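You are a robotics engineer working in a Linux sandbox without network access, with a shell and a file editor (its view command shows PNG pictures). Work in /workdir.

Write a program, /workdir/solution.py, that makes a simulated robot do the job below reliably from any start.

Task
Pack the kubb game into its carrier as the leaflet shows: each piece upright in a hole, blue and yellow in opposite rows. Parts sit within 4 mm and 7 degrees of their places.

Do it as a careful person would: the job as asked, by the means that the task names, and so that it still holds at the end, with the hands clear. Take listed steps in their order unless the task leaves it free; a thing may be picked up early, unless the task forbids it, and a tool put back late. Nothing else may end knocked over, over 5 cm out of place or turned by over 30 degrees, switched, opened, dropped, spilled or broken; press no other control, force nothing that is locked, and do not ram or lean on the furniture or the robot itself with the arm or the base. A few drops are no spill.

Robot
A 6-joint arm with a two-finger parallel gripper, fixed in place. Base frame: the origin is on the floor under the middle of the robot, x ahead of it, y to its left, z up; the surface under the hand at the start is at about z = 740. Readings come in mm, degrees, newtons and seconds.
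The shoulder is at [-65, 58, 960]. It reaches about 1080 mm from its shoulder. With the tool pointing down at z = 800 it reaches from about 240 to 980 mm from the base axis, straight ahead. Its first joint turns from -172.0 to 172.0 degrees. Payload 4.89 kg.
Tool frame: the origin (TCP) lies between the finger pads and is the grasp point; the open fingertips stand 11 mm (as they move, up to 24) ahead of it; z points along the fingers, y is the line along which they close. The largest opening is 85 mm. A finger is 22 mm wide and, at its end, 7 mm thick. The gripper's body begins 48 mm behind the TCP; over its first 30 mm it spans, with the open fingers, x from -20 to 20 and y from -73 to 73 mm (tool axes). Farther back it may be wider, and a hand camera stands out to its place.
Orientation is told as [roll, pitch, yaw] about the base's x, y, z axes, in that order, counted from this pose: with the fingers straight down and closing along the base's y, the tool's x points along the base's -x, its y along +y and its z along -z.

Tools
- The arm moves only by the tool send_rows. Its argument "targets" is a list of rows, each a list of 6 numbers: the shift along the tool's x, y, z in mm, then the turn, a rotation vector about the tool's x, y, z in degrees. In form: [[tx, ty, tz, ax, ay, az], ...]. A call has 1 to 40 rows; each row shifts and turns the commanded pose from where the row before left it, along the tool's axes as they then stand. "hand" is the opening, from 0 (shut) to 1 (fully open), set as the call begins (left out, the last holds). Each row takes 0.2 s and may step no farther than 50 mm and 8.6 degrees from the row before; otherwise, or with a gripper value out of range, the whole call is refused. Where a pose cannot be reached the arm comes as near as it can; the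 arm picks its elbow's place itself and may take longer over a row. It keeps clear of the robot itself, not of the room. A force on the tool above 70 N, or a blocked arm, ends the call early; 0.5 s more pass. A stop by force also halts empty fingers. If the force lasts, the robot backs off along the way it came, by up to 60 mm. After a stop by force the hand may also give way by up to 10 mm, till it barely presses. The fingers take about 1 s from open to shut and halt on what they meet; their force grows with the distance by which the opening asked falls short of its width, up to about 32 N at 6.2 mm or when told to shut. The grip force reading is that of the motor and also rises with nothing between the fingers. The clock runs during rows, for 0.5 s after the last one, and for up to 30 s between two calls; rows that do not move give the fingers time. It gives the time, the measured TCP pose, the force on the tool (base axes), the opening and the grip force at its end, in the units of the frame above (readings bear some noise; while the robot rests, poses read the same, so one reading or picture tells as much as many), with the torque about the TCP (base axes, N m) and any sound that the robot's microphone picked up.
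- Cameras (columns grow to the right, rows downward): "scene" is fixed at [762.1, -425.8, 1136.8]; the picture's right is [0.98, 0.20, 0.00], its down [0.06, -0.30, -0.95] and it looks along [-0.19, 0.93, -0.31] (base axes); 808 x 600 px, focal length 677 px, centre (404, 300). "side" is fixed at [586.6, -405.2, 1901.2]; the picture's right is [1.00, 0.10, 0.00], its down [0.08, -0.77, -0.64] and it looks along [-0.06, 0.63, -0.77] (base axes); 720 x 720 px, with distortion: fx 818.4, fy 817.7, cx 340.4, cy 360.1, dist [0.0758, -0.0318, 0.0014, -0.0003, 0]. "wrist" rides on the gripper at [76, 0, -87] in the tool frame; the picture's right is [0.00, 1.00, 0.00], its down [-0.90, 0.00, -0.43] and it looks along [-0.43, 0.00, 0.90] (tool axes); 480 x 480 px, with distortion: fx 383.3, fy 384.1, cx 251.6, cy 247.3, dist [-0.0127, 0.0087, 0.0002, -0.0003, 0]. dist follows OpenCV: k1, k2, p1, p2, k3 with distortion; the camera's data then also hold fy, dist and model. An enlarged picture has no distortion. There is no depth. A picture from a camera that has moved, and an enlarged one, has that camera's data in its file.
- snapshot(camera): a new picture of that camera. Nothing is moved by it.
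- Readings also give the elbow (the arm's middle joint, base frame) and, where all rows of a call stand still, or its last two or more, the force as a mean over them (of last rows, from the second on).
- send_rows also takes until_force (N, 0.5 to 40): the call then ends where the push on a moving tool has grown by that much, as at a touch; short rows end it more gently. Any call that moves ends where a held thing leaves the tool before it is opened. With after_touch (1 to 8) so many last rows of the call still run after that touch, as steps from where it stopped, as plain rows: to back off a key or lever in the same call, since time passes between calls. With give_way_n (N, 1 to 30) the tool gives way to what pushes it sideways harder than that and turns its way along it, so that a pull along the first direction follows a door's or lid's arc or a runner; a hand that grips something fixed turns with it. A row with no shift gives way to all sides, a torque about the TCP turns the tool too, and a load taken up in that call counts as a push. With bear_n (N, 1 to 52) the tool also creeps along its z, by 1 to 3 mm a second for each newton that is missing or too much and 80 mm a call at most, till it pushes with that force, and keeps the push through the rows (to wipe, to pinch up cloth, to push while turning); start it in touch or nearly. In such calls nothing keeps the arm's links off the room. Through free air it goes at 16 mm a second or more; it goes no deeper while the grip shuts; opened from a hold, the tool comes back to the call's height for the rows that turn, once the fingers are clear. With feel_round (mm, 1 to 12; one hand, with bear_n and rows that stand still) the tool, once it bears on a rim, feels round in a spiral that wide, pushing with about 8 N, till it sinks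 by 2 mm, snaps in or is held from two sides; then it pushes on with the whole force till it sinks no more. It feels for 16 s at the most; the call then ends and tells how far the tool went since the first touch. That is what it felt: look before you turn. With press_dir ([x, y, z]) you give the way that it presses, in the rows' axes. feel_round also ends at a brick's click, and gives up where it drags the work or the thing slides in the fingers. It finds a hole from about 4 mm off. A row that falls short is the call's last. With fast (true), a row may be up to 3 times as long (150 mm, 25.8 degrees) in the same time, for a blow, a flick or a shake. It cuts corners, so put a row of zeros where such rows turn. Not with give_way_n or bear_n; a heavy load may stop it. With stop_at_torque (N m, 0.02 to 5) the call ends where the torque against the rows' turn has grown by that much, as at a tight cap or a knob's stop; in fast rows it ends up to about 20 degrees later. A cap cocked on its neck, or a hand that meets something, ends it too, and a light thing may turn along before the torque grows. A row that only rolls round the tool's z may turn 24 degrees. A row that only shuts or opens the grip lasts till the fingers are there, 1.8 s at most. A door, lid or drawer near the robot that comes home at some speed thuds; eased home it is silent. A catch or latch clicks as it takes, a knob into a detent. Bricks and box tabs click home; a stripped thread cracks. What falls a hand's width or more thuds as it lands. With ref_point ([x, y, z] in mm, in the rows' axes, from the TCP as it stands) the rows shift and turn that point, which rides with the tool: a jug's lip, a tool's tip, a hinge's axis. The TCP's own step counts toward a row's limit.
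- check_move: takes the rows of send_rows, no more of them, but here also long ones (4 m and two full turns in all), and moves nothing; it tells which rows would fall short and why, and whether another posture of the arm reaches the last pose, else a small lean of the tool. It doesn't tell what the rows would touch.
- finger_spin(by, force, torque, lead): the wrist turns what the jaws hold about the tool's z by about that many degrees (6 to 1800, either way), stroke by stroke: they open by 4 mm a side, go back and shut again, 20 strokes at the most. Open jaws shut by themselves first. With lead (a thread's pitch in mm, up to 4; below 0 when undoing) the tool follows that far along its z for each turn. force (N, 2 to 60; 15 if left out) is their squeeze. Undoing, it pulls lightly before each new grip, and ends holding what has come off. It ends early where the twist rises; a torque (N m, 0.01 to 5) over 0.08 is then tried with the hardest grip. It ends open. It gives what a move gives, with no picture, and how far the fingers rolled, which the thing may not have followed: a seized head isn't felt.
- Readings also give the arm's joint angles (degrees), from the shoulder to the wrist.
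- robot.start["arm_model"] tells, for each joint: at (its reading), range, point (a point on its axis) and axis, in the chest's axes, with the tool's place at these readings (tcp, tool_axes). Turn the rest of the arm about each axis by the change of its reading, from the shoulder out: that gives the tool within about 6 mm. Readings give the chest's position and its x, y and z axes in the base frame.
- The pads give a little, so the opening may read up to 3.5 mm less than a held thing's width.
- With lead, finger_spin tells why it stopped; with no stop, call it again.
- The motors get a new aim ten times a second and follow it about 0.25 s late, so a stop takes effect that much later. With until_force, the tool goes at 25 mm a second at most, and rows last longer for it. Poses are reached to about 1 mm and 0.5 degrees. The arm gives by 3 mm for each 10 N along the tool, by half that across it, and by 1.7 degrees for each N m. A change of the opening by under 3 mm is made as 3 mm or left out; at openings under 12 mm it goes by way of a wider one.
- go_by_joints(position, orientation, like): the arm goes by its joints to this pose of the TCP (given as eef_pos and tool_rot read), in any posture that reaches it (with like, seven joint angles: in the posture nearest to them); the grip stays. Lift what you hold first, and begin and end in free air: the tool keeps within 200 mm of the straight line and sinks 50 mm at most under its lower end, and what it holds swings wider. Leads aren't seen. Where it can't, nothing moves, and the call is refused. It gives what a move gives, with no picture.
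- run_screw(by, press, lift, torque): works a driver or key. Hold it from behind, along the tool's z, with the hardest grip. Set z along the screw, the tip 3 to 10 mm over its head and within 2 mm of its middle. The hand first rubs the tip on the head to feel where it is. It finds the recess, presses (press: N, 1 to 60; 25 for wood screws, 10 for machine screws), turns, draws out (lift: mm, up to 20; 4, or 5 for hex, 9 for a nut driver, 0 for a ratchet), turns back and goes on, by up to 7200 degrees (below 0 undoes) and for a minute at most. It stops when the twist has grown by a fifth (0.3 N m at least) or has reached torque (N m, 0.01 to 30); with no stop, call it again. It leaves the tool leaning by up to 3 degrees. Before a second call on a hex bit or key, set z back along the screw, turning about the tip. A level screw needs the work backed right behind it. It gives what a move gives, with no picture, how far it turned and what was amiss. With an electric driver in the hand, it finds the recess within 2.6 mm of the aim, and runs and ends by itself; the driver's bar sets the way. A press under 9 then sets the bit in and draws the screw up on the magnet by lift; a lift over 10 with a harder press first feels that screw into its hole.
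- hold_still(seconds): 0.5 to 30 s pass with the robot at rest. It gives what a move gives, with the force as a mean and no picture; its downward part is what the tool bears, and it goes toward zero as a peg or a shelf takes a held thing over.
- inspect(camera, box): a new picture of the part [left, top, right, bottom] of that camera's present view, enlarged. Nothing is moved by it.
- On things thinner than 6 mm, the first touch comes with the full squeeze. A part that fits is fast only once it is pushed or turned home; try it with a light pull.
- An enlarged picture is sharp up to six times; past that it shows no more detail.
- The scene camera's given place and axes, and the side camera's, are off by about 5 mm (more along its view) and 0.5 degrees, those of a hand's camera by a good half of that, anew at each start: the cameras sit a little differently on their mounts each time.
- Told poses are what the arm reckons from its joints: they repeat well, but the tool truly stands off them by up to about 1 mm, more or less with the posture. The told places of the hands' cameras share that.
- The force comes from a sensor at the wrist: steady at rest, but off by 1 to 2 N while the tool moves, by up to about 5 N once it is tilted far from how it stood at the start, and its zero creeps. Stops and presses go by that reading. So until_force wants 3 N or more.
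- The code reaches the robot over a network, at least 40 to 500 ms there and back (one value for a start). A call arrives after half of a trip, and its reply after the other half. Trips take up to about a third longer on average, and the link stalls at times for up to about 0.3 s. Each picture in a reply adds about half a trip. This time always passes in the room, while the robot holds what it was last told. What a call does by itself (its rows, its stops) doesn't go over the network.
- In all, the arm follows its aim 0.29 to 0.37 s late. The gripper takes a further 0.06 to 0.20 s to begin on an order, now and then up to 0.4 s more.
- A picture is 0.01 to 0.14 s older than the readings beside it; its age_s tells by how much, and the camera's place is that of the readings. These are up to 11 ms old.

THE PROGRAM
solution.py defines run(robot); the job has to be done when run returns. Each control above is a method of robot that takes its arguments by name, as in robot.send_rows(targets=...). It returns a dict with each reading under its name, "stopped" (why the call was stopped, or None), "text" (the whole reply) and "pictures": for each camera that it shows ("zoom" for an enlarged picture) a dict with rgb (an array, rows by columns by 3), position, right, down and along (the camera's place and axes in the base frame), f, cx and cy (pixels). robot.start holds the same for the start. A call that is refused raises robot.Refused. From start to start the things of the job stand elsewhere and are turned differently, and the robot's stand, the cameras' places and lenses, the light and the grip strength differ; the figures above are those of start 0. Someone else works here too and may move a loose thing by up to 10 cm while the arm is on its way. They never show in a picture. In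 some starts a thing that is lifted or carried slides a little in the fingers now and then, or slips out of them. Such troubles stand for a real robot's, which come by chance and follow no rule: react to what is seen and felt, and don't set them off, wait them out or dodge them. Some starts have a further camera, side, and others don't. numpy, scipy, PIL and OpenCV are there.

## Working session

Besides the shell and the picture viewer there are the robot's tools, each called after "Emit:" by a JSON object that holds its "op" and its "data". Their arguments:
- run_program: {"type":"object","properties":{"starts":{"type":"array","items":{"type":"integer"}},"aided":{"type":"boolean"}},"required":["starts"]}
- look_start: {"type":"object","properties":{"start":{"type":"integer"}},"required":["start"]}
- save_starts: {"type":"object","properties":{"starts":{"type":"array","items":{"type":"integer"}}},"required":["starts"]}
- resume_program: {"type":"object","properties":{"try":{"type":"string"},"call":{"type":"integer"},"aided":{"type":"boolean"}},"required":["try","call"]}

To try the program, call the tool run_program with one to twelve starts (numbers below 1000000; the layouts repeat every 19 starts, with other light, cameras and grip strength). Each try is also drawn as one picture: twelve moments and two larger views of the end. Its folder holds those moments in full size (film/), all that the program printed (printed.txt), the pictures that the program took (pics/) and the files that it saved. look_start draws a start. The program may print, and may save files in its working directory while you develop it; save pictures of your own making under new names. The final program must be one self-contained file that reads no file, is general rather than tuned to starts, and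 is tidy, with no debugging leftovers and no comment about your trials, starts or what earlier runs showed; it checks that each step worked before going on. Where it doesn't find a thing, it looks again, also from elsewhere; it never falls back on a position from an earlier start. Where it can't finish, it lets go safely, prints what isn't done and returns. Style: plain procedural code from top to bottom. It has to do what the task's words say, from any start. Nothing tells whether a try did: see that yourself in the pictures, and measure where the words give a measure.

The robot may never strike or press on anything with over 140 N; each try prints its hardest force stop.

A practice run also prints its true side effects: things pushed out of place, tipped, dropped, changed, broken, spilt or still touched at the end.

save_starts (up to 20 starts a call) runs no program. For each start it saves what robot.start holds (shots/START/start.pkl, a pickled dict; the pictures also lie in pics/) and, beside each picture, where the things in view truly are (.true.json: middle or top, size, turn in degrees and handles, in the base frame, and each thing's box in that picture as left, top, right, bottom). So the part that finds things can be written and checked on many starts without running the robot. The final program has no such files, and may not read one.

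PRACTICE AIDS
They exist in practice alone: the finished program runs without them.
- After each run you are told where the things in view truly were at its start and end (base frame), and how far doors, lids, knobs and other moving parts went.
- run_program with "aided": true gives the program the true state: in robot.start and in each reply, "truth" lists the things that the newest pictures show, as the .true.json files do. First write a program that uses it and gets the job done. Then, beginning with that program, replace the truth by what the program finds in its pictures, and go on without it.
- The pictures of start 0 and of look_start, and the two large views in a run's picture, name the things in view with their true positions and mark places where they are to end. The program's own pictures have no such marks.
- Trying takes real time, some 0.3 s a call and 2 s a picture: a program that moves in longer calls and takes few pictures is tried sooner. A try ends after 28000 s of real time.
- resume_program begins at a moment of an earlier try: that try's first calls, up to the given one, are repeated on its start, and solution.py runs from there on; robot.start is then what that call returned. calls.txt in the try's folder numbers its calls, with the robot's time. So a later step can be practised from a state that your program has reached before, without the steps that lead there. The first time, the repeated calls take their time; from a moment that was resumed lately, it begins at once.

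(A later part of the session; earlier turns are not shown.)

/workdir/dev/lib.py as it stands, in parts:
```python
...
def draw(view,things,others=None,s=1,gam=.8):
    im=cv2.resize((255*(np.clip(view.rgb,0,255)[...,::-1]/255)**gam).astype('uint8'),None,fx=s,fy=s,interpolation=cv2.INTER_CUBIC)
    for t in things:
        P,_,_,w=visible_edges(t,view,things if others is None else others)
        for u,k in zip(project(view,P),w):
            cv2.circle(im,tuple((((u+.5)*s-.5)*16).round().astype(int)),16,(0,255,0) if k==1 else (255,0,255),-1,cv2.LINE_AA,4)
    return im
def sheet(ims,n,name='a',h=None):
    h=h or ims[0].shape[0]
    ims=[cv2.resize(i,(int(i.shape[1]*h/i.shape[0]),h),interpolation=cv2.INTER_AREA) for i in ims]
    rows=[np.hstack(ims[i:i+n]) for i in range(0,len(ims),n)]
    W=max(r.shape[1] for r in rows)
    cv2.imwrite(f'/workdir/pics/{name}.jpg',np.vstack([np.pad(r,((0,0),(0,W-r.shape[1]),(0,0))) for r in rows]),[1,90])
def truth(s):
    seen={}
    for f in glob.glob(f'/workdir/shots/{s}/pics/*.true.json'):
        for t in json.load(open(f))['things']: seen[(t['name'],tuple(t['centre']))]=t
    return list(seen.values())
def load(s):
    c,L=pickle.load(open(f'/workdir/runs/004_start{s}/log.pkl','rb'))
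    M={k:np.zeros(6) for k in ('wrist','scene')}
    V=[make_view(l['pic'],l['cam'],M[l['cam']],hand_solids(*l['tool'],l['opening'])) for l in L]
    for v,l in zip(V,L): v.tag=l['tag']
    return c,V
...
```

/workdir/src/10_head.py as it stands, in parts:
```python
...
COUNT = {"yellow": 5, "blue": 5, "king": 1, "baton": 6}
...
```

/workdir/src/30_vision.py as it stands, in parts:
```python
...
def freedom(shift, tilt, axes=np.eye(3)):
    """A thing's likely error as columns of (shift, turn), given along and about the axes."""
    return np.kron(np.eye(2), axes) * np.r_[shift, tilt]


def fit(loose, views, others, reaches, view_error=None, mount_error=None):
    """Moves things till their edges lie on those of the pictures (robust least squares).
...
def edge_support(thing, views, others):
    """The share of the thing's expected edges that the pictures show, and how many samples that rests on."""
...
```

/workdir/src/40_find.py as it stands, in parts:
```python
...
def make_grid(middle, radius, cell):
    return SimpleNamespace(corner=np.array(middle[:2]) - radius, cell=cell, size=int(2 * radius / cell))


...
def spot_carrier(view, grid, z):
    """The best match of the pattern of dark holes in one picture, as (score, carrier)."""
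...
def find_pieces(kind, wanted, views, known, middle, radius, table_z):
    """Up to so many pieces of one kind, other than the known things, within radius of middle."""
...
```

```bash
cd /workdir && cat src/40_find.py src/60_robot.py dev/lib.py dev/collect.py dev/t6.py dev/t7.py
```

```text
# ---------------------------------------------------------------- finding things

def make_grid(middle, radius, cell):
    return SimpleNamespace(corner=np.array(middle[:2]) - radius, cell=cell, size=int(2 * radius / cell))


def from_above(view, image, grid, z):
    """The image laid onto the level plane at height z."""
    plane = np.c_[[grid.cell, 0, 0], [0, grid.cell, 0], np.r_[grid.corner, z] - view.p]
    lens = np.array([[view.f, 0, view.centre[0]], [0, view.f, view.centre[1]], [0, 0, 1]])
    return cv2.warpPerspective(image, lens @ view.R.T @ plane, (grid.size, grid.size),
                               flags=cv2.INTER_LINEAR | cv2.WARP_INVERSE_MAP)


def spot_carrier(view, grid, z):
    """The best match of the pattern of dark holes in one picture, as (score, carrier)."""
    light = cv2.GaussianBlur(from_above(view, np.log(view.rgb[..., 0] + 15), grid, z), (0, 0), 2.5 / grid.cell)
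    seen = from_above(view, np.ones(view.rgb.shape[:2], np.float32), grid, z) > 0.99
    around = [cv2.GaussianBlur(a.astype(np.float32), (0, 0), 25 / grid.cell) for a in (light * seen, seen)]
    detail = np.clip((light - around[0] / (around[1] + 1e-6)) / 0.3, -1, 1) * seen
    ticks = np.arange(-int(180 / grid.cell), int(180 / grid.cell) + 1) * grid.cell
    best = (-1.0, None)
    for yaw in range(0, 180, 3):
        local = np.stack(np.meshgrid(ticks, ticks), axis=-1) @ turn(yaw * UP)[:2, :2]
        top = np.all(np.abs(local) < HALF["carrier"][:2], axis=-1)
        holes = np.abs(local).max(axis=-1) < HALF["king"][0] + PLAY
        for hole in BLOCK_HOLES:
            holes |= np.abs(local - hole).max(axis=-1) < HALF["blue"][0] + PLAY
        for hole in BATON_HOLES:
            holes |= np.linalg.norm(local - hole, axis=-1) < HALF["baton"][0] + PLAY
        pattern = (top & ~holes) / np.sum(top & ~holes) - holes / holes.sum()
        _, score, _, cell = cv2.minMaxLoc(cv2.filter2D(detail, -1, pattern / 2, borderType=cv2.BORDER_CONSTANT))
        if score > best[0]:
            middle = np.r_[grid.corner + np.array(cell) * grid.cell, z - HALF["carrier"][2]]
            best = (score, make_thing("carrier", middle, turn(yaw * UP)))
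    return best


def tint(view, kind):
    """An image that is higher, by about 1, on a thing of this kind than around it."""
    r, g, b = cv2.split(view.rgb)
    if kind == "yellow":
        return np.clip((np.minimum(g, 1.75 * r - g) - 0.5 * r - 0.6 * b) / (r + 80) / 0.06, -0.6, 1.6)
    if kind == "blue":
        return np.clip((b + 0.5 * g - 1.5 * r) / (g + 25) / 0.5, -0.3, 1.2)
    if kind == "king":
        return np.clip((r - 1.6 * g) / (r + 30) / 0.25, -0.2, 1.2)
    if kind == "baton":
        return np.maximum((1.15 * np.minimum(g, 2.6 * r - 2 * g) - 0.55 * r - 0.55 * b) / 12, -0.3)
    return np.log(np.minimum(r, 1.3 * b) + 30) / 0.3 - 16.5


def masked_tint(view, kind, known):
    """The tint, with NaN where the hand or a thing that is already known covers the picture."""
    covered = np.zeros(view.rgb.shape[:2], np.uint8)
    for p, R, half, _ in solids_of(t for t in known if t.kind != "carrier") + view.blockers:
        corners = p + (CORNERS * half) @ R.T
        if np.all((corners - view.p) @ view.R[:, 2] > 10):
            cv2.fillConvexPoly(covered, cv2.convexHull(project(view, corners).astype(np.int32)), 1)
    covered[[0, -1]] = covered[:, [0, -1]] = 1
    return np.where(covered, np.nan, cv2.GaussianBlur(tint(view, kind), (0, 0), 0.8)).astype(np.float32)


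def outline_contrast(kind, p, R, view, image, gap):
    """For many poses: the contrast between gap mm inside and outside the outline, summed along it, and its length."""
    half = np.array(HALF[kind], float)
    if kind == "baton":
        across = unit(np.cross(view.p - p, R[..., 2]))
        R, half = np.stack([across, np.cross(R[..., 2], across), R[..., 2]], axis=-1), half * [1, 0.75, 1]
    eye = np.einsum("ni,nij->nj", view.p - p, R)
    near, facing = np.where(eye > 0, half, -half), np.abs(eye) > half
    ends = np.zeros((len(p), 6, 2, 3))
    for n, (i, j, k) in enumerate(itertools.permutations(range(3))):
        ends[:, n, :, i] = near[:, i, None]
        ends[:, n, :, j] = np.where(facing[:, i], -near[:, j], near[:, j])[:, None]
        ends[:, n, :, k] = np.outer(facing[:, i] | facing[:, j], [-half[k], half[k]])
    ends = project(view, p[:, None] + ends.reshape(-1, 12, 3) @ R.transpose(0, 2, 1)).astype(np.float32)
    first, along = ends[:, ::2], ends[:, 1::2] - ends[:, ::2]
    scale = (view.f / ((p - view.p) @ view.R[:, 2]))[:, None].astype(np.float32)
    length = np.hypot(along[..., 0], along[..., 1]) + 1e-6
    normal = along[..., ::-1] * np.float32([1, -1])
    side = np.sign(np.einsum("nei,nei->ne", normal, first - project(view, p)[:, None].astype(np.float32)))
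    normal *= (side * gap * scale / length)[..., None]
    count = 12 if kind == "leaflet" else 4
    total, seen = np.zeros(len(p)), np.zeros(len(p))
    for share in (np.arange(count, dtype=np.float32) + 0.5) / count:
        contrast = sample(image, first + share * along - normal) - sample(image, first + share * along + normal)
        weight = np.minimum(length / scale, 90) / count * np.isfinite(contrast)
        total += np.sum(weight * np.tanh(1.5 * np.nan_to_num(contrast)), axis=1)
        seen += weight.sum(axis=1)
    return total, seen


def pose_scores(kind, p, R, views, images, gap):
    total, seen = np.zeros(len(p)), np.zeros(len(p))
    for view, image in zip(views, images):
        inside = np.flatnonzero(in_picture(view, project(view, p), -250 if kind == "leaflet" else -20))
        for first in range(0, len(inside), 10000):
            chunk = inside[first:first + 10000]
            contrast, length = outline_contrast(kind, p[chunk], R[chunk], view, image, gap)
            total[chunk] += contrast
            seen[chunk] += length
    return total / (seen + 120)


def climb(kind, p, R, views, images, stages, vary):
    """Improves the best poses of different places by random steps; a stage is (gap, how many go on)."""
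    for gap, count in stages:
        order = np.argsort(-pose_scores(kind, p, R, views, images, gap))
        cells = np.c_[p[order] // (3 * gap), np.abs(R[order, 2, 2]) // 0.34]
        keep = order[np.sort(np.unique(cells, axis=0, return_index=True)[1])[:count]]
        p, R = p[keep], R[keep]
        for _ in range(3):
            steps = vary(24 * len(p)) * gap
            steps[::24] = 0
            p, R = np.repeat(p, 24, axis=0) + steps[:, :3], turn(steps[:, 3:]) @ np.repeat(R, 24, axis=0)
            scores = pose_scores(kind, p, R, views, images, gap)
            best = scores.reshape(-1, 24).argmax(axis=1) + np.arange(0, len(p), 24)
            p, R, scores = p[best], R[best], scores[best]
    return [(scores[i], make_thing(kind, p[i], R[i])) for i in np.argsort(-scores)]


def find_leaflet(views, carrier, shoulder):
    """The leaflet on its stand, which the hand has to keep clear of, or None."""
    rng = np.random.default_rng(0)
    lean = turn([-LEAFLET_LEAN, 0, 0])
    p = carrier.p + rng.uniform(-700, 700, (150000, 3)) * [1, 1, 0]
    p[:, 2] += HALF["leaflet"][2] * lean[2, 2] - carrier.half[2] + 2
    R = turn(np.outer(heading(p - shoulder) - 90 + rng.uniform(-45, 45, len(p)), UP)) @ lean
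    images = [masked_tint(view, "leaflet", []) for view in views]
    score, leaflet = climb("leaflet", p, R, views, images, ((14, 150), (8, 50), (4, 20)),
                           lambda n: rng.normal(size=(n, 6)) * [1, 1, 0, 0, 0, 0.3])[0]
    return leaflet if score > 0.3 else None


def seed_poses(kind, views, images, grid, table_z, rng):
    """Standing, lying and leaning poses at the places where the pictures agree on the piece's tint."""
    half = HALF[kind]
    heights = table_z + half[0] + np.arange(4, 125, 10)
    votes, counts = np.zeros((2, len(heights), grid.size, grid.size), np.float32)
    for view, image in zip(views, images):
        seen = np.isfinite(image).astype(np.float32)
        width = int(110 * view.f / np.linalg.norm(view.p - np.r_[grid.corner + grid.size * grid.cell / 2, table_z]))
        around = cv2.blur(np.nan_to_num(image), (width, width)) / (cv2.blur(seen, (width, width)) + 1e-6)
        both = np.dstack([np.tanh(2 * np.nan_to_num(image - around)), seen])
        for level, z in enumerate(heights):
            laid = from_above(view, both, grid, z)
            votes[level] += laid[..., 0]
            counts[level] += laid[..., 1]
    chance = np.maximum(votes / (counts + 0.7), 1e-3).astype(float).ravel() ** 5
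    level, row, column = np.unravel_index(rng.choice(len(chance), 60000, p=chance / chance.sum()), votes.shape)
    p = np.c_[grid.corner + np.c_[column, row] * grid.cell, heights[level]] + rng.uniform(-3, 3, (len(row), 3))
    posture = rng.choice(3, len(p), p=(0.05, 0.65, 0.3) if kind == "baton" else (0.25, 0.35, 0.4))
    tilt = np.choose(posture, [0.0, 90.0, rng.uniform(10, 90, len(p))])
    roll = np.where(rng.random(len(p)) < 0.4 * (posture == 2), rng.uniform(0, 90, len(p)), 0)
    R = Rotation.from_euler("ZXZ", np.c_[rng.uniform(0, 360, len(p)), tilt, roll], degrees=True).as_matrix()
    above = p[:, 2] - np.abs(R[:, 2]) @ half > table_z - 8
    return p[above], R[above]


def lowest(thing):
    if thing.kind == "baton":
        return thing.p[2] - abs(thing.R[2, 2]) * thing.half[2] - np.hypot(*thing.R[2, :2]) * thing.half[0]
    return thing.p[2] - np.abs(thing.R[2]) @ thing.half


def turn_crown_up(king, views):
    """Turns the king's own z toward the end that shows the yellow crown."""
    votes = []
    for flip in (0, 180):
        studs = np.array([s[0] for s in solids_of([make_thing("king", king.p, king.R @ turn([flip, 0, 0]))])[1:]])
        values = [0.0]
        for view in views:
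            pixels = project(view, studs)
            seen = in_picture(view, pixels, 2) & ~hidden_by(solids_of([king])[:1] + view.blockers, view.p, studs, 1.0)
            values += list(sample(tint(view, "yellow"), pixels[None])[0][seen] - 0.2)
        votes.append(np.mean(values))
    if votes[1] > votes[0]:
        king.R = king.R @ turn([180, 0, 0])


def refine_piece(piece, views, others):
    """Fits a roughly placed piece, level if it nearly is so, and tells how well the edges bear it out."""
    views = [view for view in views if in_picture(view, project(view, piece.p), -20)]
    errors = {view.camera: (0.3, 0.05) for view in views}
    fit([(piece, freedom((4, 4, 4), (5, 5, 5)))], views, others, (4, 3, 2), errors)
    axis = piece.R[:, np.argmax(np.abs(piece.R[2]))]
    if piece.kind == "baton" and abs(piece.R[2, 2]) < 0.7:
        axis = unit(UP - piece.R[2, 2] * piece.R[:, 2])
    axis = axis * np.sign(axis[2])
    if angle_between(axis, UP) < 2.0:
        piece.R = turn(unit(np.cross(axis, UP)) * angle_between(axis, UP)) @ piece.R
    fit([(piece, freedom((2, 2, 2), (0.2, 0.2, 2)))], views, others, (2, 1.5), errors)
    if piece.kind == "king":
        turn_crown_up(piece, views)
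    share, samples = edge_support(piece, views, others)
    return share * samples / (samples + 8)


def find_pieces(kind, wanted, views, known, middle, radius, table_z):
    """Up to so many pieces of one kind, other than the known things, within radius of middle."""
    rng = np.random.default_rng(len(views))
    found = []

    def vary(count):
        steps = rng.normal(size=(count, 6)) * np.repeat([0.5, 45 / HALF[kind][2]], 3)
        steps[::2, 2:5] = 0
        steps[::2, 5] *= 1 if kind == "baton" else 2
        return steps

    for _ in range(3):
        before = len(found)
        images = [masked_tint(view, kind, known + found) for view in views]
        p, R = seed_poses(kind, views, images, make_grid(middle, radius, 5), table_z, rng)
        tried = []
        for score, piece in climb(kind, p, R, views, images, ((7, 200), (4.5, 100), (3, 60)), vary):
            if len(found) == wanted or score < 0.2 or len(tried) > wanted + 8:
                break
            if overlaps(piece, known + found, 8) or any(np.linalg.norm(piece.p - q) < 5 for q in tried):
                continue
            tried.append(piece.p)
            support = refine_piece(piece, views, known + found)
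            DEBUG and print("   cand", kind, round(score, 2), round(support, 2), piece.p.round(), piece.R[:, 2].round(2))
            if support > 0.62 and lowest(piece) > table_z - 4 and not overlaps(piece, known + found, 4):
                found.append(piece)
        if len(found) in (wanted, before):
            break
    return found


# ---------------------------------------------------------------- moving and looking

def tool_pose(job):
    turned = Rotation.from_euler("xyz", job.reading["tool_rot"], degrees=True).as_matrix()
    return np.array(job.reading["eef_pos"], float), turned @ TOOL_DOWN


def move(job, poses, opening=None, step=45.0, rest=1, **options):
    """Takes the tool through the poses; False if it was stopped on the way."""
    p, R = tool_pose(job)
    rows = []
    if poses:
        for next_p, next_R in zip(*path_through(job.arm, [(p, R)] + list(poses), step)):
            rows.append(np.r_[(next_p - p) @ R, turn_vector(R.T @ next_R)].tolist())
            p, R = next_p, next_R
    rows += [[0.0] * 6] * rest
    if opening is not None:
        options["hand"] = float(min(opening / FULL_OPENING, 1.0))
    for first in range(0, len(rows), 40):
        job.reading = job.robot.send_rows(targets=rows[first:first + 40], **options)
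        if job.reading["stopped"]:
            return False
    return True


def look(job, camera, things=None):
    """A new picture, enlarged to just show the things if some are given."""
    p, R = tool_pose(job)
    whole = job.whole_view[camera]
    size = np.array(whole.rgb.shape[1::-1])
    low, high = np.zeros(2), size
    if things:
        if camera == "wrist":
            whole.told_p, whole.told_R = p + R @ CAMERA_AT, R @ CAMERA_AXES
        place_view(whole, np.zeros(6))
        signs = np.array(list(itertools.product((-1, 1), repeat=3)))
        pixels = project(whole, np.vstack([t.p + (signs * (t.half + 12)) @ t.R.T for t in things]))
        span = size * np.clip(np.max(np.ptp(pixels, axis=0) / size), 0.17, 1)
        low = np.clip((pixels.min(axis=0) + pixels.max(axis=0) - span) / 2, 0, size - span)
        high = low + span
    picture = job.robot.inspect(camera=camera, box=np.r_[low, high].round().astype(int).tolist())["pictures"]["zoom"]
    return make_view(picture, camera, job.mounts[camera], hand_solids(p, R, job.reading["opening"]))


def viewing_pose(arm, target, distance, yaw, pitch):
    """A pose from which the wrist camera faces the target; yaw counts from the side that faces the robot. It is
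    drawn in toward the robot till the arm reaches it."""
    outward = unit((target - arm.shoulder) * [1, 1, 0])
    R = turn((heading(outward) + yaw) * UP) @ turn([0, pitch, 0]) @ TOOL_DOWN
    p = target - R @ (CAMERA_AT + distance * CAMERA_AXES[:, 2])
    places = p - np.outer(np.r_[np.arange(0, 500, 10), -np.arange(0, 300, 10)], outward)
    return places[np.argmax(within_reach(arm, places, R))], R


import glob,pickle,json,sys,time
ROUND=1.5;BEVEL=2.0
for f in sorted(glob.glob('/workdir/src/[0-8]*.py')): exec(compile(open(f).read(),f,'exec'))
np.set_printoptions(precision=2,suppress=True,linewidth=170)
def draw(view,things,others=None,s=1,gam=.8):
    im=cv2.resize((255*(np.clip(view.rgb,0,255)[...,::-1]/255)**gam).astype('uint8'),None,fx=s,fy=s,interpolation=cv2.INTER_CUBIC)
    for t in things:
        P,_,_,w=visible_edges(t,view,things if others is None else others)
        for u,k in zip(project(view,P),w):
            cv2.circle(im,tuple((((u+.5)*s-.5)*16).round().astype(int)),16,(0,255,0) if k==1 else (255,0,255),-1,cv2.LINE_AA,4)
    return im
def sheet(ims,n,name='a',h=None):
    h=h or ims[0].shape[0]
    ims=[cv2.resize(i,(int(i.shape[1]*h/i.shape[0]),h),interpolation=cv2.INTER_AREA) for i in ims]
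    rows=[np.hstack(ims[i:i+n]) for i in range(0,len(ims),n)]
    W=max(r.shape[1] for r in rows)
    cv2.imwrite(f'/workdir/pics/{name}.jpg',np.vstack([np.pad(r,((0,0),(0,W-r.shape[1]),(0,0))) for r in rows]),[1,90])
def truth(s):
    seen={}
    for f in glob.glob(f'/workdir/shots/{s}/pics/*.true.json'):
        for t in json.load(open(f))['things']: seen[(t['name'],tuple(t['centre']))]=t
    return list(seen.values())
def load(s):
    c,L=pickle.load(open(f'/workdir/runs/004_start{s}/log.pkl','rb'))
    M={k:np.zeros(6) for k in ('wrist','scene')}
    V=[make_view(l['pic'],l['cam'],M[l['cam']],hand_solids(*l['tool'],l['opening'])) for l in L]
    for v,l in zip(V,L): v.tag=l['tag']
    return c,V
SETS=[0,1,3,5,7,8,10,11,12,13,14,17]
def calib(V):
    C=[v for v in V if v.tag=='cal']
    sc,c=spot_carrier(C[1],make_grid(C[1].p,500,3),780)
    fit([(c,freedom((10,10,3),(.05,.05,3)))],C[1:],[],(10,8,6,4,3,2,1.5,1,1),{'wrist':(.3,.06)},{'wrist':(3,.4)})
    _,d=spot_carrier(C[0],make_grid(c.p,300,2),c.p[2]+20)
    off=(project(C[0],d.p+20*UP)-project(C[0],c.p+20*UP))/C[0].f
    C[0].mount[3:5]=np.degrees([off[1],-off[0]]); place_view(C[0],np.zeros(6))
    fit([(c,np.zeros((6,6)))],C[:1],[],(4,3,3,2,1.5,1,1),None,{'scene':(8,.5)})
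    for v in V: place_view(v,np.zeros(6))
    return c,C
def run(robot):
    import pickle
    mounts={c:np.zeros(6) for c in robot.start['pictures']}
    job=SimpleNamespace(robot=robot,reading=robot.start,arm=read_arm(robot.start),mounts=mounts,whole_view={c:make_view(p,c,mounts[c],[]) for c,p in robot.start['pictures'].items()})
    LOG=[]
    def shot(tag,cam,things=None):
        v=look(job,cam,things); LOG.append(dict(tag=tag,cam=cam,pic=LAST[0],tool=tool_pose(job),opening=job.reading['opening']))
    _,c=spot_carrier(job.whole_view['scene'],make_grid([0,0],1100,4),780)
    p,R=tool_pose(job); move(job,[(np.r_[p[:2],1100],R)])
    sh=job.arm.shoulder
    for i,a in enumerate(range(-48,49,12)):
        t=sh+turn(a*UP)@(c.p-sh)
        move(job,[viewing_pose(job.arm,t,480,(-40,40)[i%2],10)]); shot('survey','wrist')
        if i in (0,8): shot('survey','scene')
    shot('cal','scene',[c])
    for yaw,pitch in [(0,-5),(110,15),(-110,20)]:
        move(job,[viewing_pose(job.arm,c.p,370,yaw,pitch)]); shot('cal','wrist',[c])
    pickle.dump((c,LOG),open('log.pkl','wb'))
LAST=[0]
_mv=make_view
def make_view(picture,*a):
    LAST[0]=picture; return _mv(picture,*a)
exec(open('/workdir/dev/lib.py').read())
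DEBUG=len(sys.argv)==2
ims=[]
for s in map(int,sys.argv[1:]):
    c,V=load(s); t0=time.time()
    c,C=calib(V)
    T=truth(s); TP=np.array([t['centre'] for t in T])
    lf=find_leaflet(V,c,np.array([60,0,960.]))
    known=[c,lf]; t1=time.time()
    W=[v for v in V if v.camera=='wrist' and v.tag=='survey']+[V[1]]
    out=[]
    for k in ('king','blue','yellow','baton'):
        f=find_pieces(k,COUNT[k]+DEBUG,W,known,c.p,750,c.p[2]-20); known+=f
        out.append(k+' '+' '.join(f'{np.linalg.norm(TP-p.p,axis=1).min():.1f}' for p in f))
    print(s,'sup %.2f %.2f'%(edge_support(c,C[1:],known)[0],edge_support(c,C[:1],known)[0]),'z',c.p[2].round(1),'leaf',(lf.p-c.p).round()[:2],out,'minsup %.2f'%min(edge_support(p,W,known)[0] for p in known[2:]),round(t1-t0),round(time.time()-t1),flush=True)
    pickle.dump(known,open(f'/workdir/dev/world{s}.pkl','wb'))
exec(open('/workdir/dev/lib.py').read())
import copy
for s in SETS:
    c,V=load(s); c,C=calib(V)
    K=pickle.load(open(f'/workdir/dev/world{s}.pkl','rb'))
    T=truth(s); TP=np.array([t['centre'] for t in T]); TP[TP[:,2]==790,2]+=.5
    err=lambda p:p.p-TP[np.linalg.norm(TP-p.p,axis=1).argmin()]
    P=[p for p in K[2:] if np.linalg.norm(err(p))<5]
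    W=[v for v in V if v.camera=='wrist']
    print(s,'carrier',err(c),'mount',W[0].mount,'scene',V[1].mount)
    fit([(p,freedom((3,3,3),(.2,.2,3))) for p in P+[c]],V,K[2:],(4,3,2,1.5,1,1),{'wrist':(.3,.06)},{'wrist':(3,.4),'scene':(5,.5)})
    E=np.array([err(p) for p in P])
    print('   joint',err(c),'mount',W[0].mount,'scene',V[1].mount,'pieces',E.mean(0),E.std(0))
    if s in (5,12):
        for v in W: print('       ',(v.p-v.told_p)@v.told_R-v.mount[:3],turn_vector(v.told_R.T@v.R)-v.mount[3:])
```

View /workdir/start0/pics/000_scene.png

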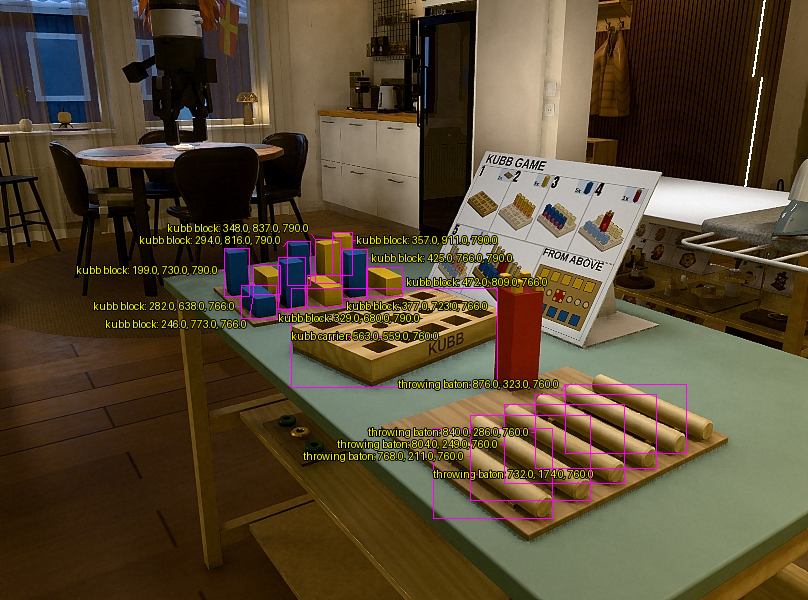

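View /workdir/start0/pics/000_wrist.png

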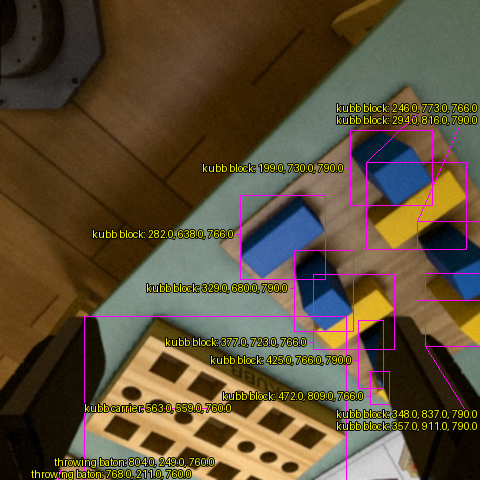

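View /workdir/start0/pics/000_side.png

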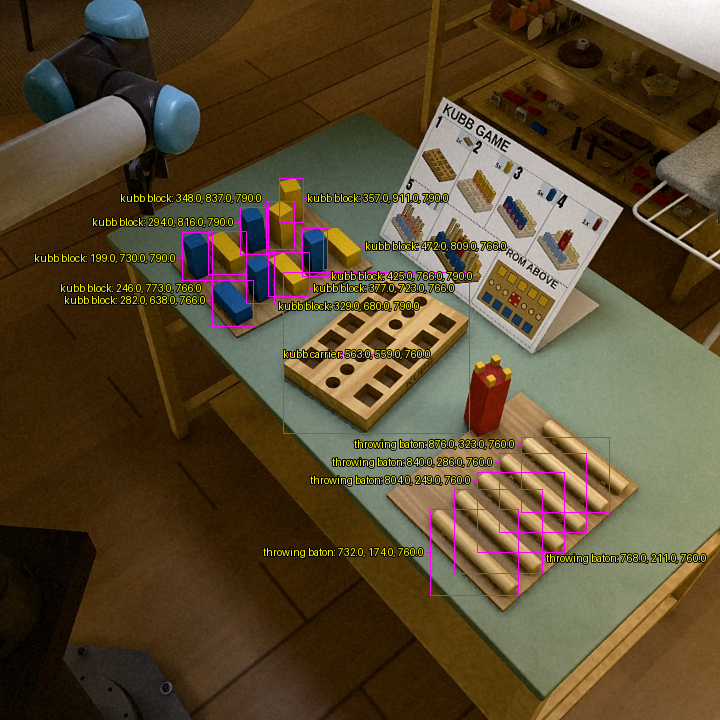

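```bash
cd /workdir && cat > dev/t8.py <<'EOF'
exec(open('/workdir/dev/lib.py').read())
DEBUG=len(sys.argv)==2
for s in map(int,sys.argv[1:]):
    c,V=load(s); t0=time.time()
    C=[v for v in V if v.tag=='cal']
    W=[v for v in V if v.camera=='wrist']
    W=W[1:8]+W[9:]
    sc,c=spot_carrier(C[1],make_grid(C[1].p,500,3),780)
    fit([(c,freedom((10,10,3),(.05,.05,3)))],C[1:],[],(10,8,6,4,3,2),{'wrist':(.3,.06)},{'wrist':(3,.4)})
    fit([(c,freedom((10,10,3),(.05,.05,3)))],W,[],(3,2,1.5,1,1),{'wrist':(.3,.06)},{'wrist':(3,.4)})
    T=truth(s); TP=np.array([t['centre'] for t in T]); TP[TP[:,2]==790,2]+=.5
    err=lambda p:p.p-TP[np.linalg.norm(TP-p.p,axis=1).argmin()]
    m0=W[0].mount.copy()
    lf=pickle.load(open(f'/workdir/dev/world{s}.pkl','rb'))[1]
    known=[c,lf]; t1=time.time()
    for k in ('king','blue','yellow','baton'):
        known+=find_pieces(k,COUNT[k],W,known,c.p,750,c.p[2]-20)
    fit([(p,freedom((3,3,3),(.2,.2,3))) for p in known[2:]+[c]],W,known[2:],(3,2,1.5,1,1),{'wrist':(.3,.06)},{'wrist':(3,.4)})
    out=[k+' '+' '.join(f'{np.linalg.norm(err(p)-err(c)):.1f}' for p in known if p.kind==k) for k in ('blue','yellow','baton')]
    print(s,err(c),W[0].mount-m0,out,'minsup %.2f'%min(edge_support(p,W,known)[0] for p in known[2:]),round(time.time()-t1),flush=True)
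    pickle.dump(known,open(f'/workdir/dev/world{s}.pkl','wb'))
    if DEBUG: sheet([draw(v,known) for v in W],4)
EOF
export OMP_NUM_THREADS=1 OPENBLAS_NUM_THREADS=1; (python dev/t8.py 0 1 3 5 7 8 > /tmp/a.txt 2>&1 &  python dev/t8.py 10 11 12 13 14 17 > /tmp/b.txt 2>&1; wait); cat /tmp/a.txt /tmp/b.txt
```

```text
0 [-0.08 -0.55  0.69] [ 0.23  0.1   0.29  0.02 -0.02 -0.01] ['blue 1.5 1.2 0.3 4.3 0.8', 'yellow 0.9 0.8 0.7 64.7 1.3', 'baton 2.8 1.9 1.0 2.3 53.1'] minsup 0.60 10
1 [ 0.17  0.67 -0.05] [ 0.07 -0.16  0.27 -0.02 -0.01 -0.  ] ['blue 0.9 0.5 0.9 1.8 0.5', 'yellow 0.6 0.8 0.4 0.4 0.6', 'baton 1.4 1.4 3.5 2.4 52.9 1.1'] minsup 0.77 8
3 [-0.39 -0.21 -0.56] [ 0.03 -0.16  0.54 -0.01 -0.01 -0.  ] ['blue 1.2 0.8 0.4 0.6 3.7', 'yellow 2.7 1.3 0.8 0.8 0.7', 'baton 1.2 0.6 0.5 0.5 0.6 51.7'] minsup 0.64 7
5 [ 0.97 -0.42  0.93] [ 0.02 -0.28  0.84 -0.    0.   -0.04] ['blue 0.6 0.9 6.0 1.0 5.9', 'yellow 1.5 1.1 1.0 0.6 1.1', 'baton 0.6 0.5 0.5 52.7 2.8'] minsup 0.60 12
7 [-0.23  0.02 -0.56] [-0.12 -0.29  0.56 -0.02  0.02 -0.01] ['blue 0.9 0.7 0.9 1.2 0.6', 'yellow 0.3 0.7 1.4 0.4 1.0', 'baton 2.2 2.0 2.1'] minsup 0.77 10
8 [ 0.04 -0.79  0.08] [ 0.19  0.    0.08 -0.   -0.02 -0.01] ['blue 0.4 0.5 0.6 4.1 5.8', 'yellow 1.0 1.0 0.8 1.3 1.6', 'baton 1.3 2.0 2.7 1.2 1.1 57.9'] minsup 0.60 8
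10 [-0.8  -1.37  0.66] [ 0.13  0.24 -0.26  0.03 -0.01 -0.01] ['blue 1.0 0.9 0.8 1.7 0.6', 'yellow 0.4 0.5 0.6 1.0 1.0', 'baton 51.0 1.5 5.3 5.4 5.4 5.0'] minsup 0.75 8
11 [ 1.22 -0.45  0.27] [ 0.02 -0.06  0.51  0.01  0.   -0.01] ['blue 0.6 1.1 0.9 1.3 0.8', 'yellow 1.0 0.7 1.1 1.6 3.0', 'baton 1.0 0.6 1.0 4.1 52.8 0.7'] minsup 0.66 8
12 [ 0.89 -0.32 -0.93] [ 0.12  0.08  0.46  0.02 -0.01 -0.03] ['blue 0.6 10.8 0.5 1.9 74.0', 'yellow 1.0 0.7 0.8 1.1 0.4', 'baton 0.5 2.7 2.4 2.5 53.1 49.9'] minsup 0.43 8
13 [ 0.33 -0.57 -1.19] [ 0.09  0.15  0.09  0.02 -0.   -0.  ] ['blue 0.8 1.0 1.2 0.3 0.7', 'yellow 0.4 1.0 1.0 0.7 1.6', 'baton 4.5 3.8 3.0 4.6 53.1'] minsup 0.69 10
14 [-0.51 -0.56  0.74] [ 0.08  0.02  0.25  0.01 -0.02  0.  ] ['blue 1.2 0.7 1.9 2.5 0.3', 'yellow 0.3 0.4 5.9 57.4 1.2', 'baton 1.5 1.8 1.2 1.8 1.8 20.9'] minsup 0.68 10
17 [ 0.93  0.2  -0.84] [ 0.08 -0.28  0.55 -0.02 -0.01 -0.02] ['blue 0.4 1.2 0.7 5.2 0.4', 'yellow 1.0 1.4 0.2 1.1 0.6', 'baton 0.7 1.7 0.5 52.8 0.4 8.1'] minsup 0.62 8
```

```bash
cd /workdir && export OMP_NUM_THREADS=1 OPENBLAS_NUM_THREADS=1; python dev/t8.py 7 | grep -v -e blue -e yellow
```

```text
   cand king 0.69 0.94 [696. 385. 815.] [-0.  0.  1.]
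   cand baton 0.69 0.74 [672. 159. 761.] [ 0.67 -0.74 -0.05]
   cand baton 0.67 0.76 [634. 124. 760.] [-0.66  0.75  0.06]
   cand baton 0.67 0.81 [712. 193. 760.] [ 0.68 -0.74 -0.05]
   cand baton 0.66 0.53 [750. 228. 759.] [-0.68  0.73  0.05]
   cand baton 0.65 0.67 [705. 193. 757.] [ 0.67 -0.74 -0.06]
   cand baton 0.61 0.81 [633. 125. 764.] [ 0.66 -0.75  0.  ]
   cand baton 0.55 0.49 [737. 230. 788.] [-0.7   0.69  0.2 ]
   cand baton 0.54 0.46 [831. 299. 753.] [ 0.65 -0.76  0.04]
   cand baton 0.53 0.56 [365. 647. 745.] [-0.71 -0.71 -0.  ]
   cand baton 0.53 0.54 [670. 160. 775.] [-0.67  0.75 -0.  ]
   cand baton 0.51 0.41 [832. 293. 759.] [ 0.65 -0.76  0.04]
   cand baton 0.48 0.42 [762. 365. 771.] [-0.64  0.76 -0.04]
   cand baton 0.47 0.5 [812. 291. 790.] [-0.61  0.78 -0.13]
   cand baton 0.46 0.43 [799. 304. 792.] [ 0.68 -0.73 -0.  ]
   cand baton 0.46 0.49 [821. 286. 785.] [-0.67  0.74  0.  ]
   cand baton 0.65 0.56 [749. 230. 759.] [ 0.67 -0.74  0.  ]
   cand baton 0.64 0.57 [749. 230. 757.] [-0.66  0.75 -0.03]
   cand baton 0.61 0.62 [381. 663. 744.] [0.71 0.71 0.  ]
   cand baton 0.58 0.57 [824. 298. 770.] [ 0.73 -0.68 -0.11]
   cand baton 0.58 0.74 [626. 107. 750.] [-0.67  0.74  0.  ]
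   cand baton 0.55 0.44 [745. 226. 777.] [-0.61  0.76 -0.22]
   cand baton 0.54 0.57 [370. 651. 749.] [-0.71 -0.71 -0.  ]
   cand baton 0.53 0.4 [765. 216. 752.] [ 0.66 -0.75  0.  ]
   cand baton 0.53 0.51 [817. 303. 771.] [ 0.64 -0.77  0.06]
   cand baton 0.51 0.47 [827. 291. 771.] [ 0.67 -0.74  0.  ]
   cand baton 0.51 0.65 [616. 118. 751.] [-0.67  0.74  0.  ]
   cand baton 0.47 0.38 [792. 304. 818.] [-0.17 -0.49  0.86]
   cand baton 0.46 0.45 [772. 360. 767.] [-0.5   0.83 -0.24]
   cand baton 0.46 0.41 [789. 344. 758.] [-0.72  0.67  0.18]
   cand baton 0.45 0.35 [782. 196. 755.] [-0.67  0.75  0.  ]
```

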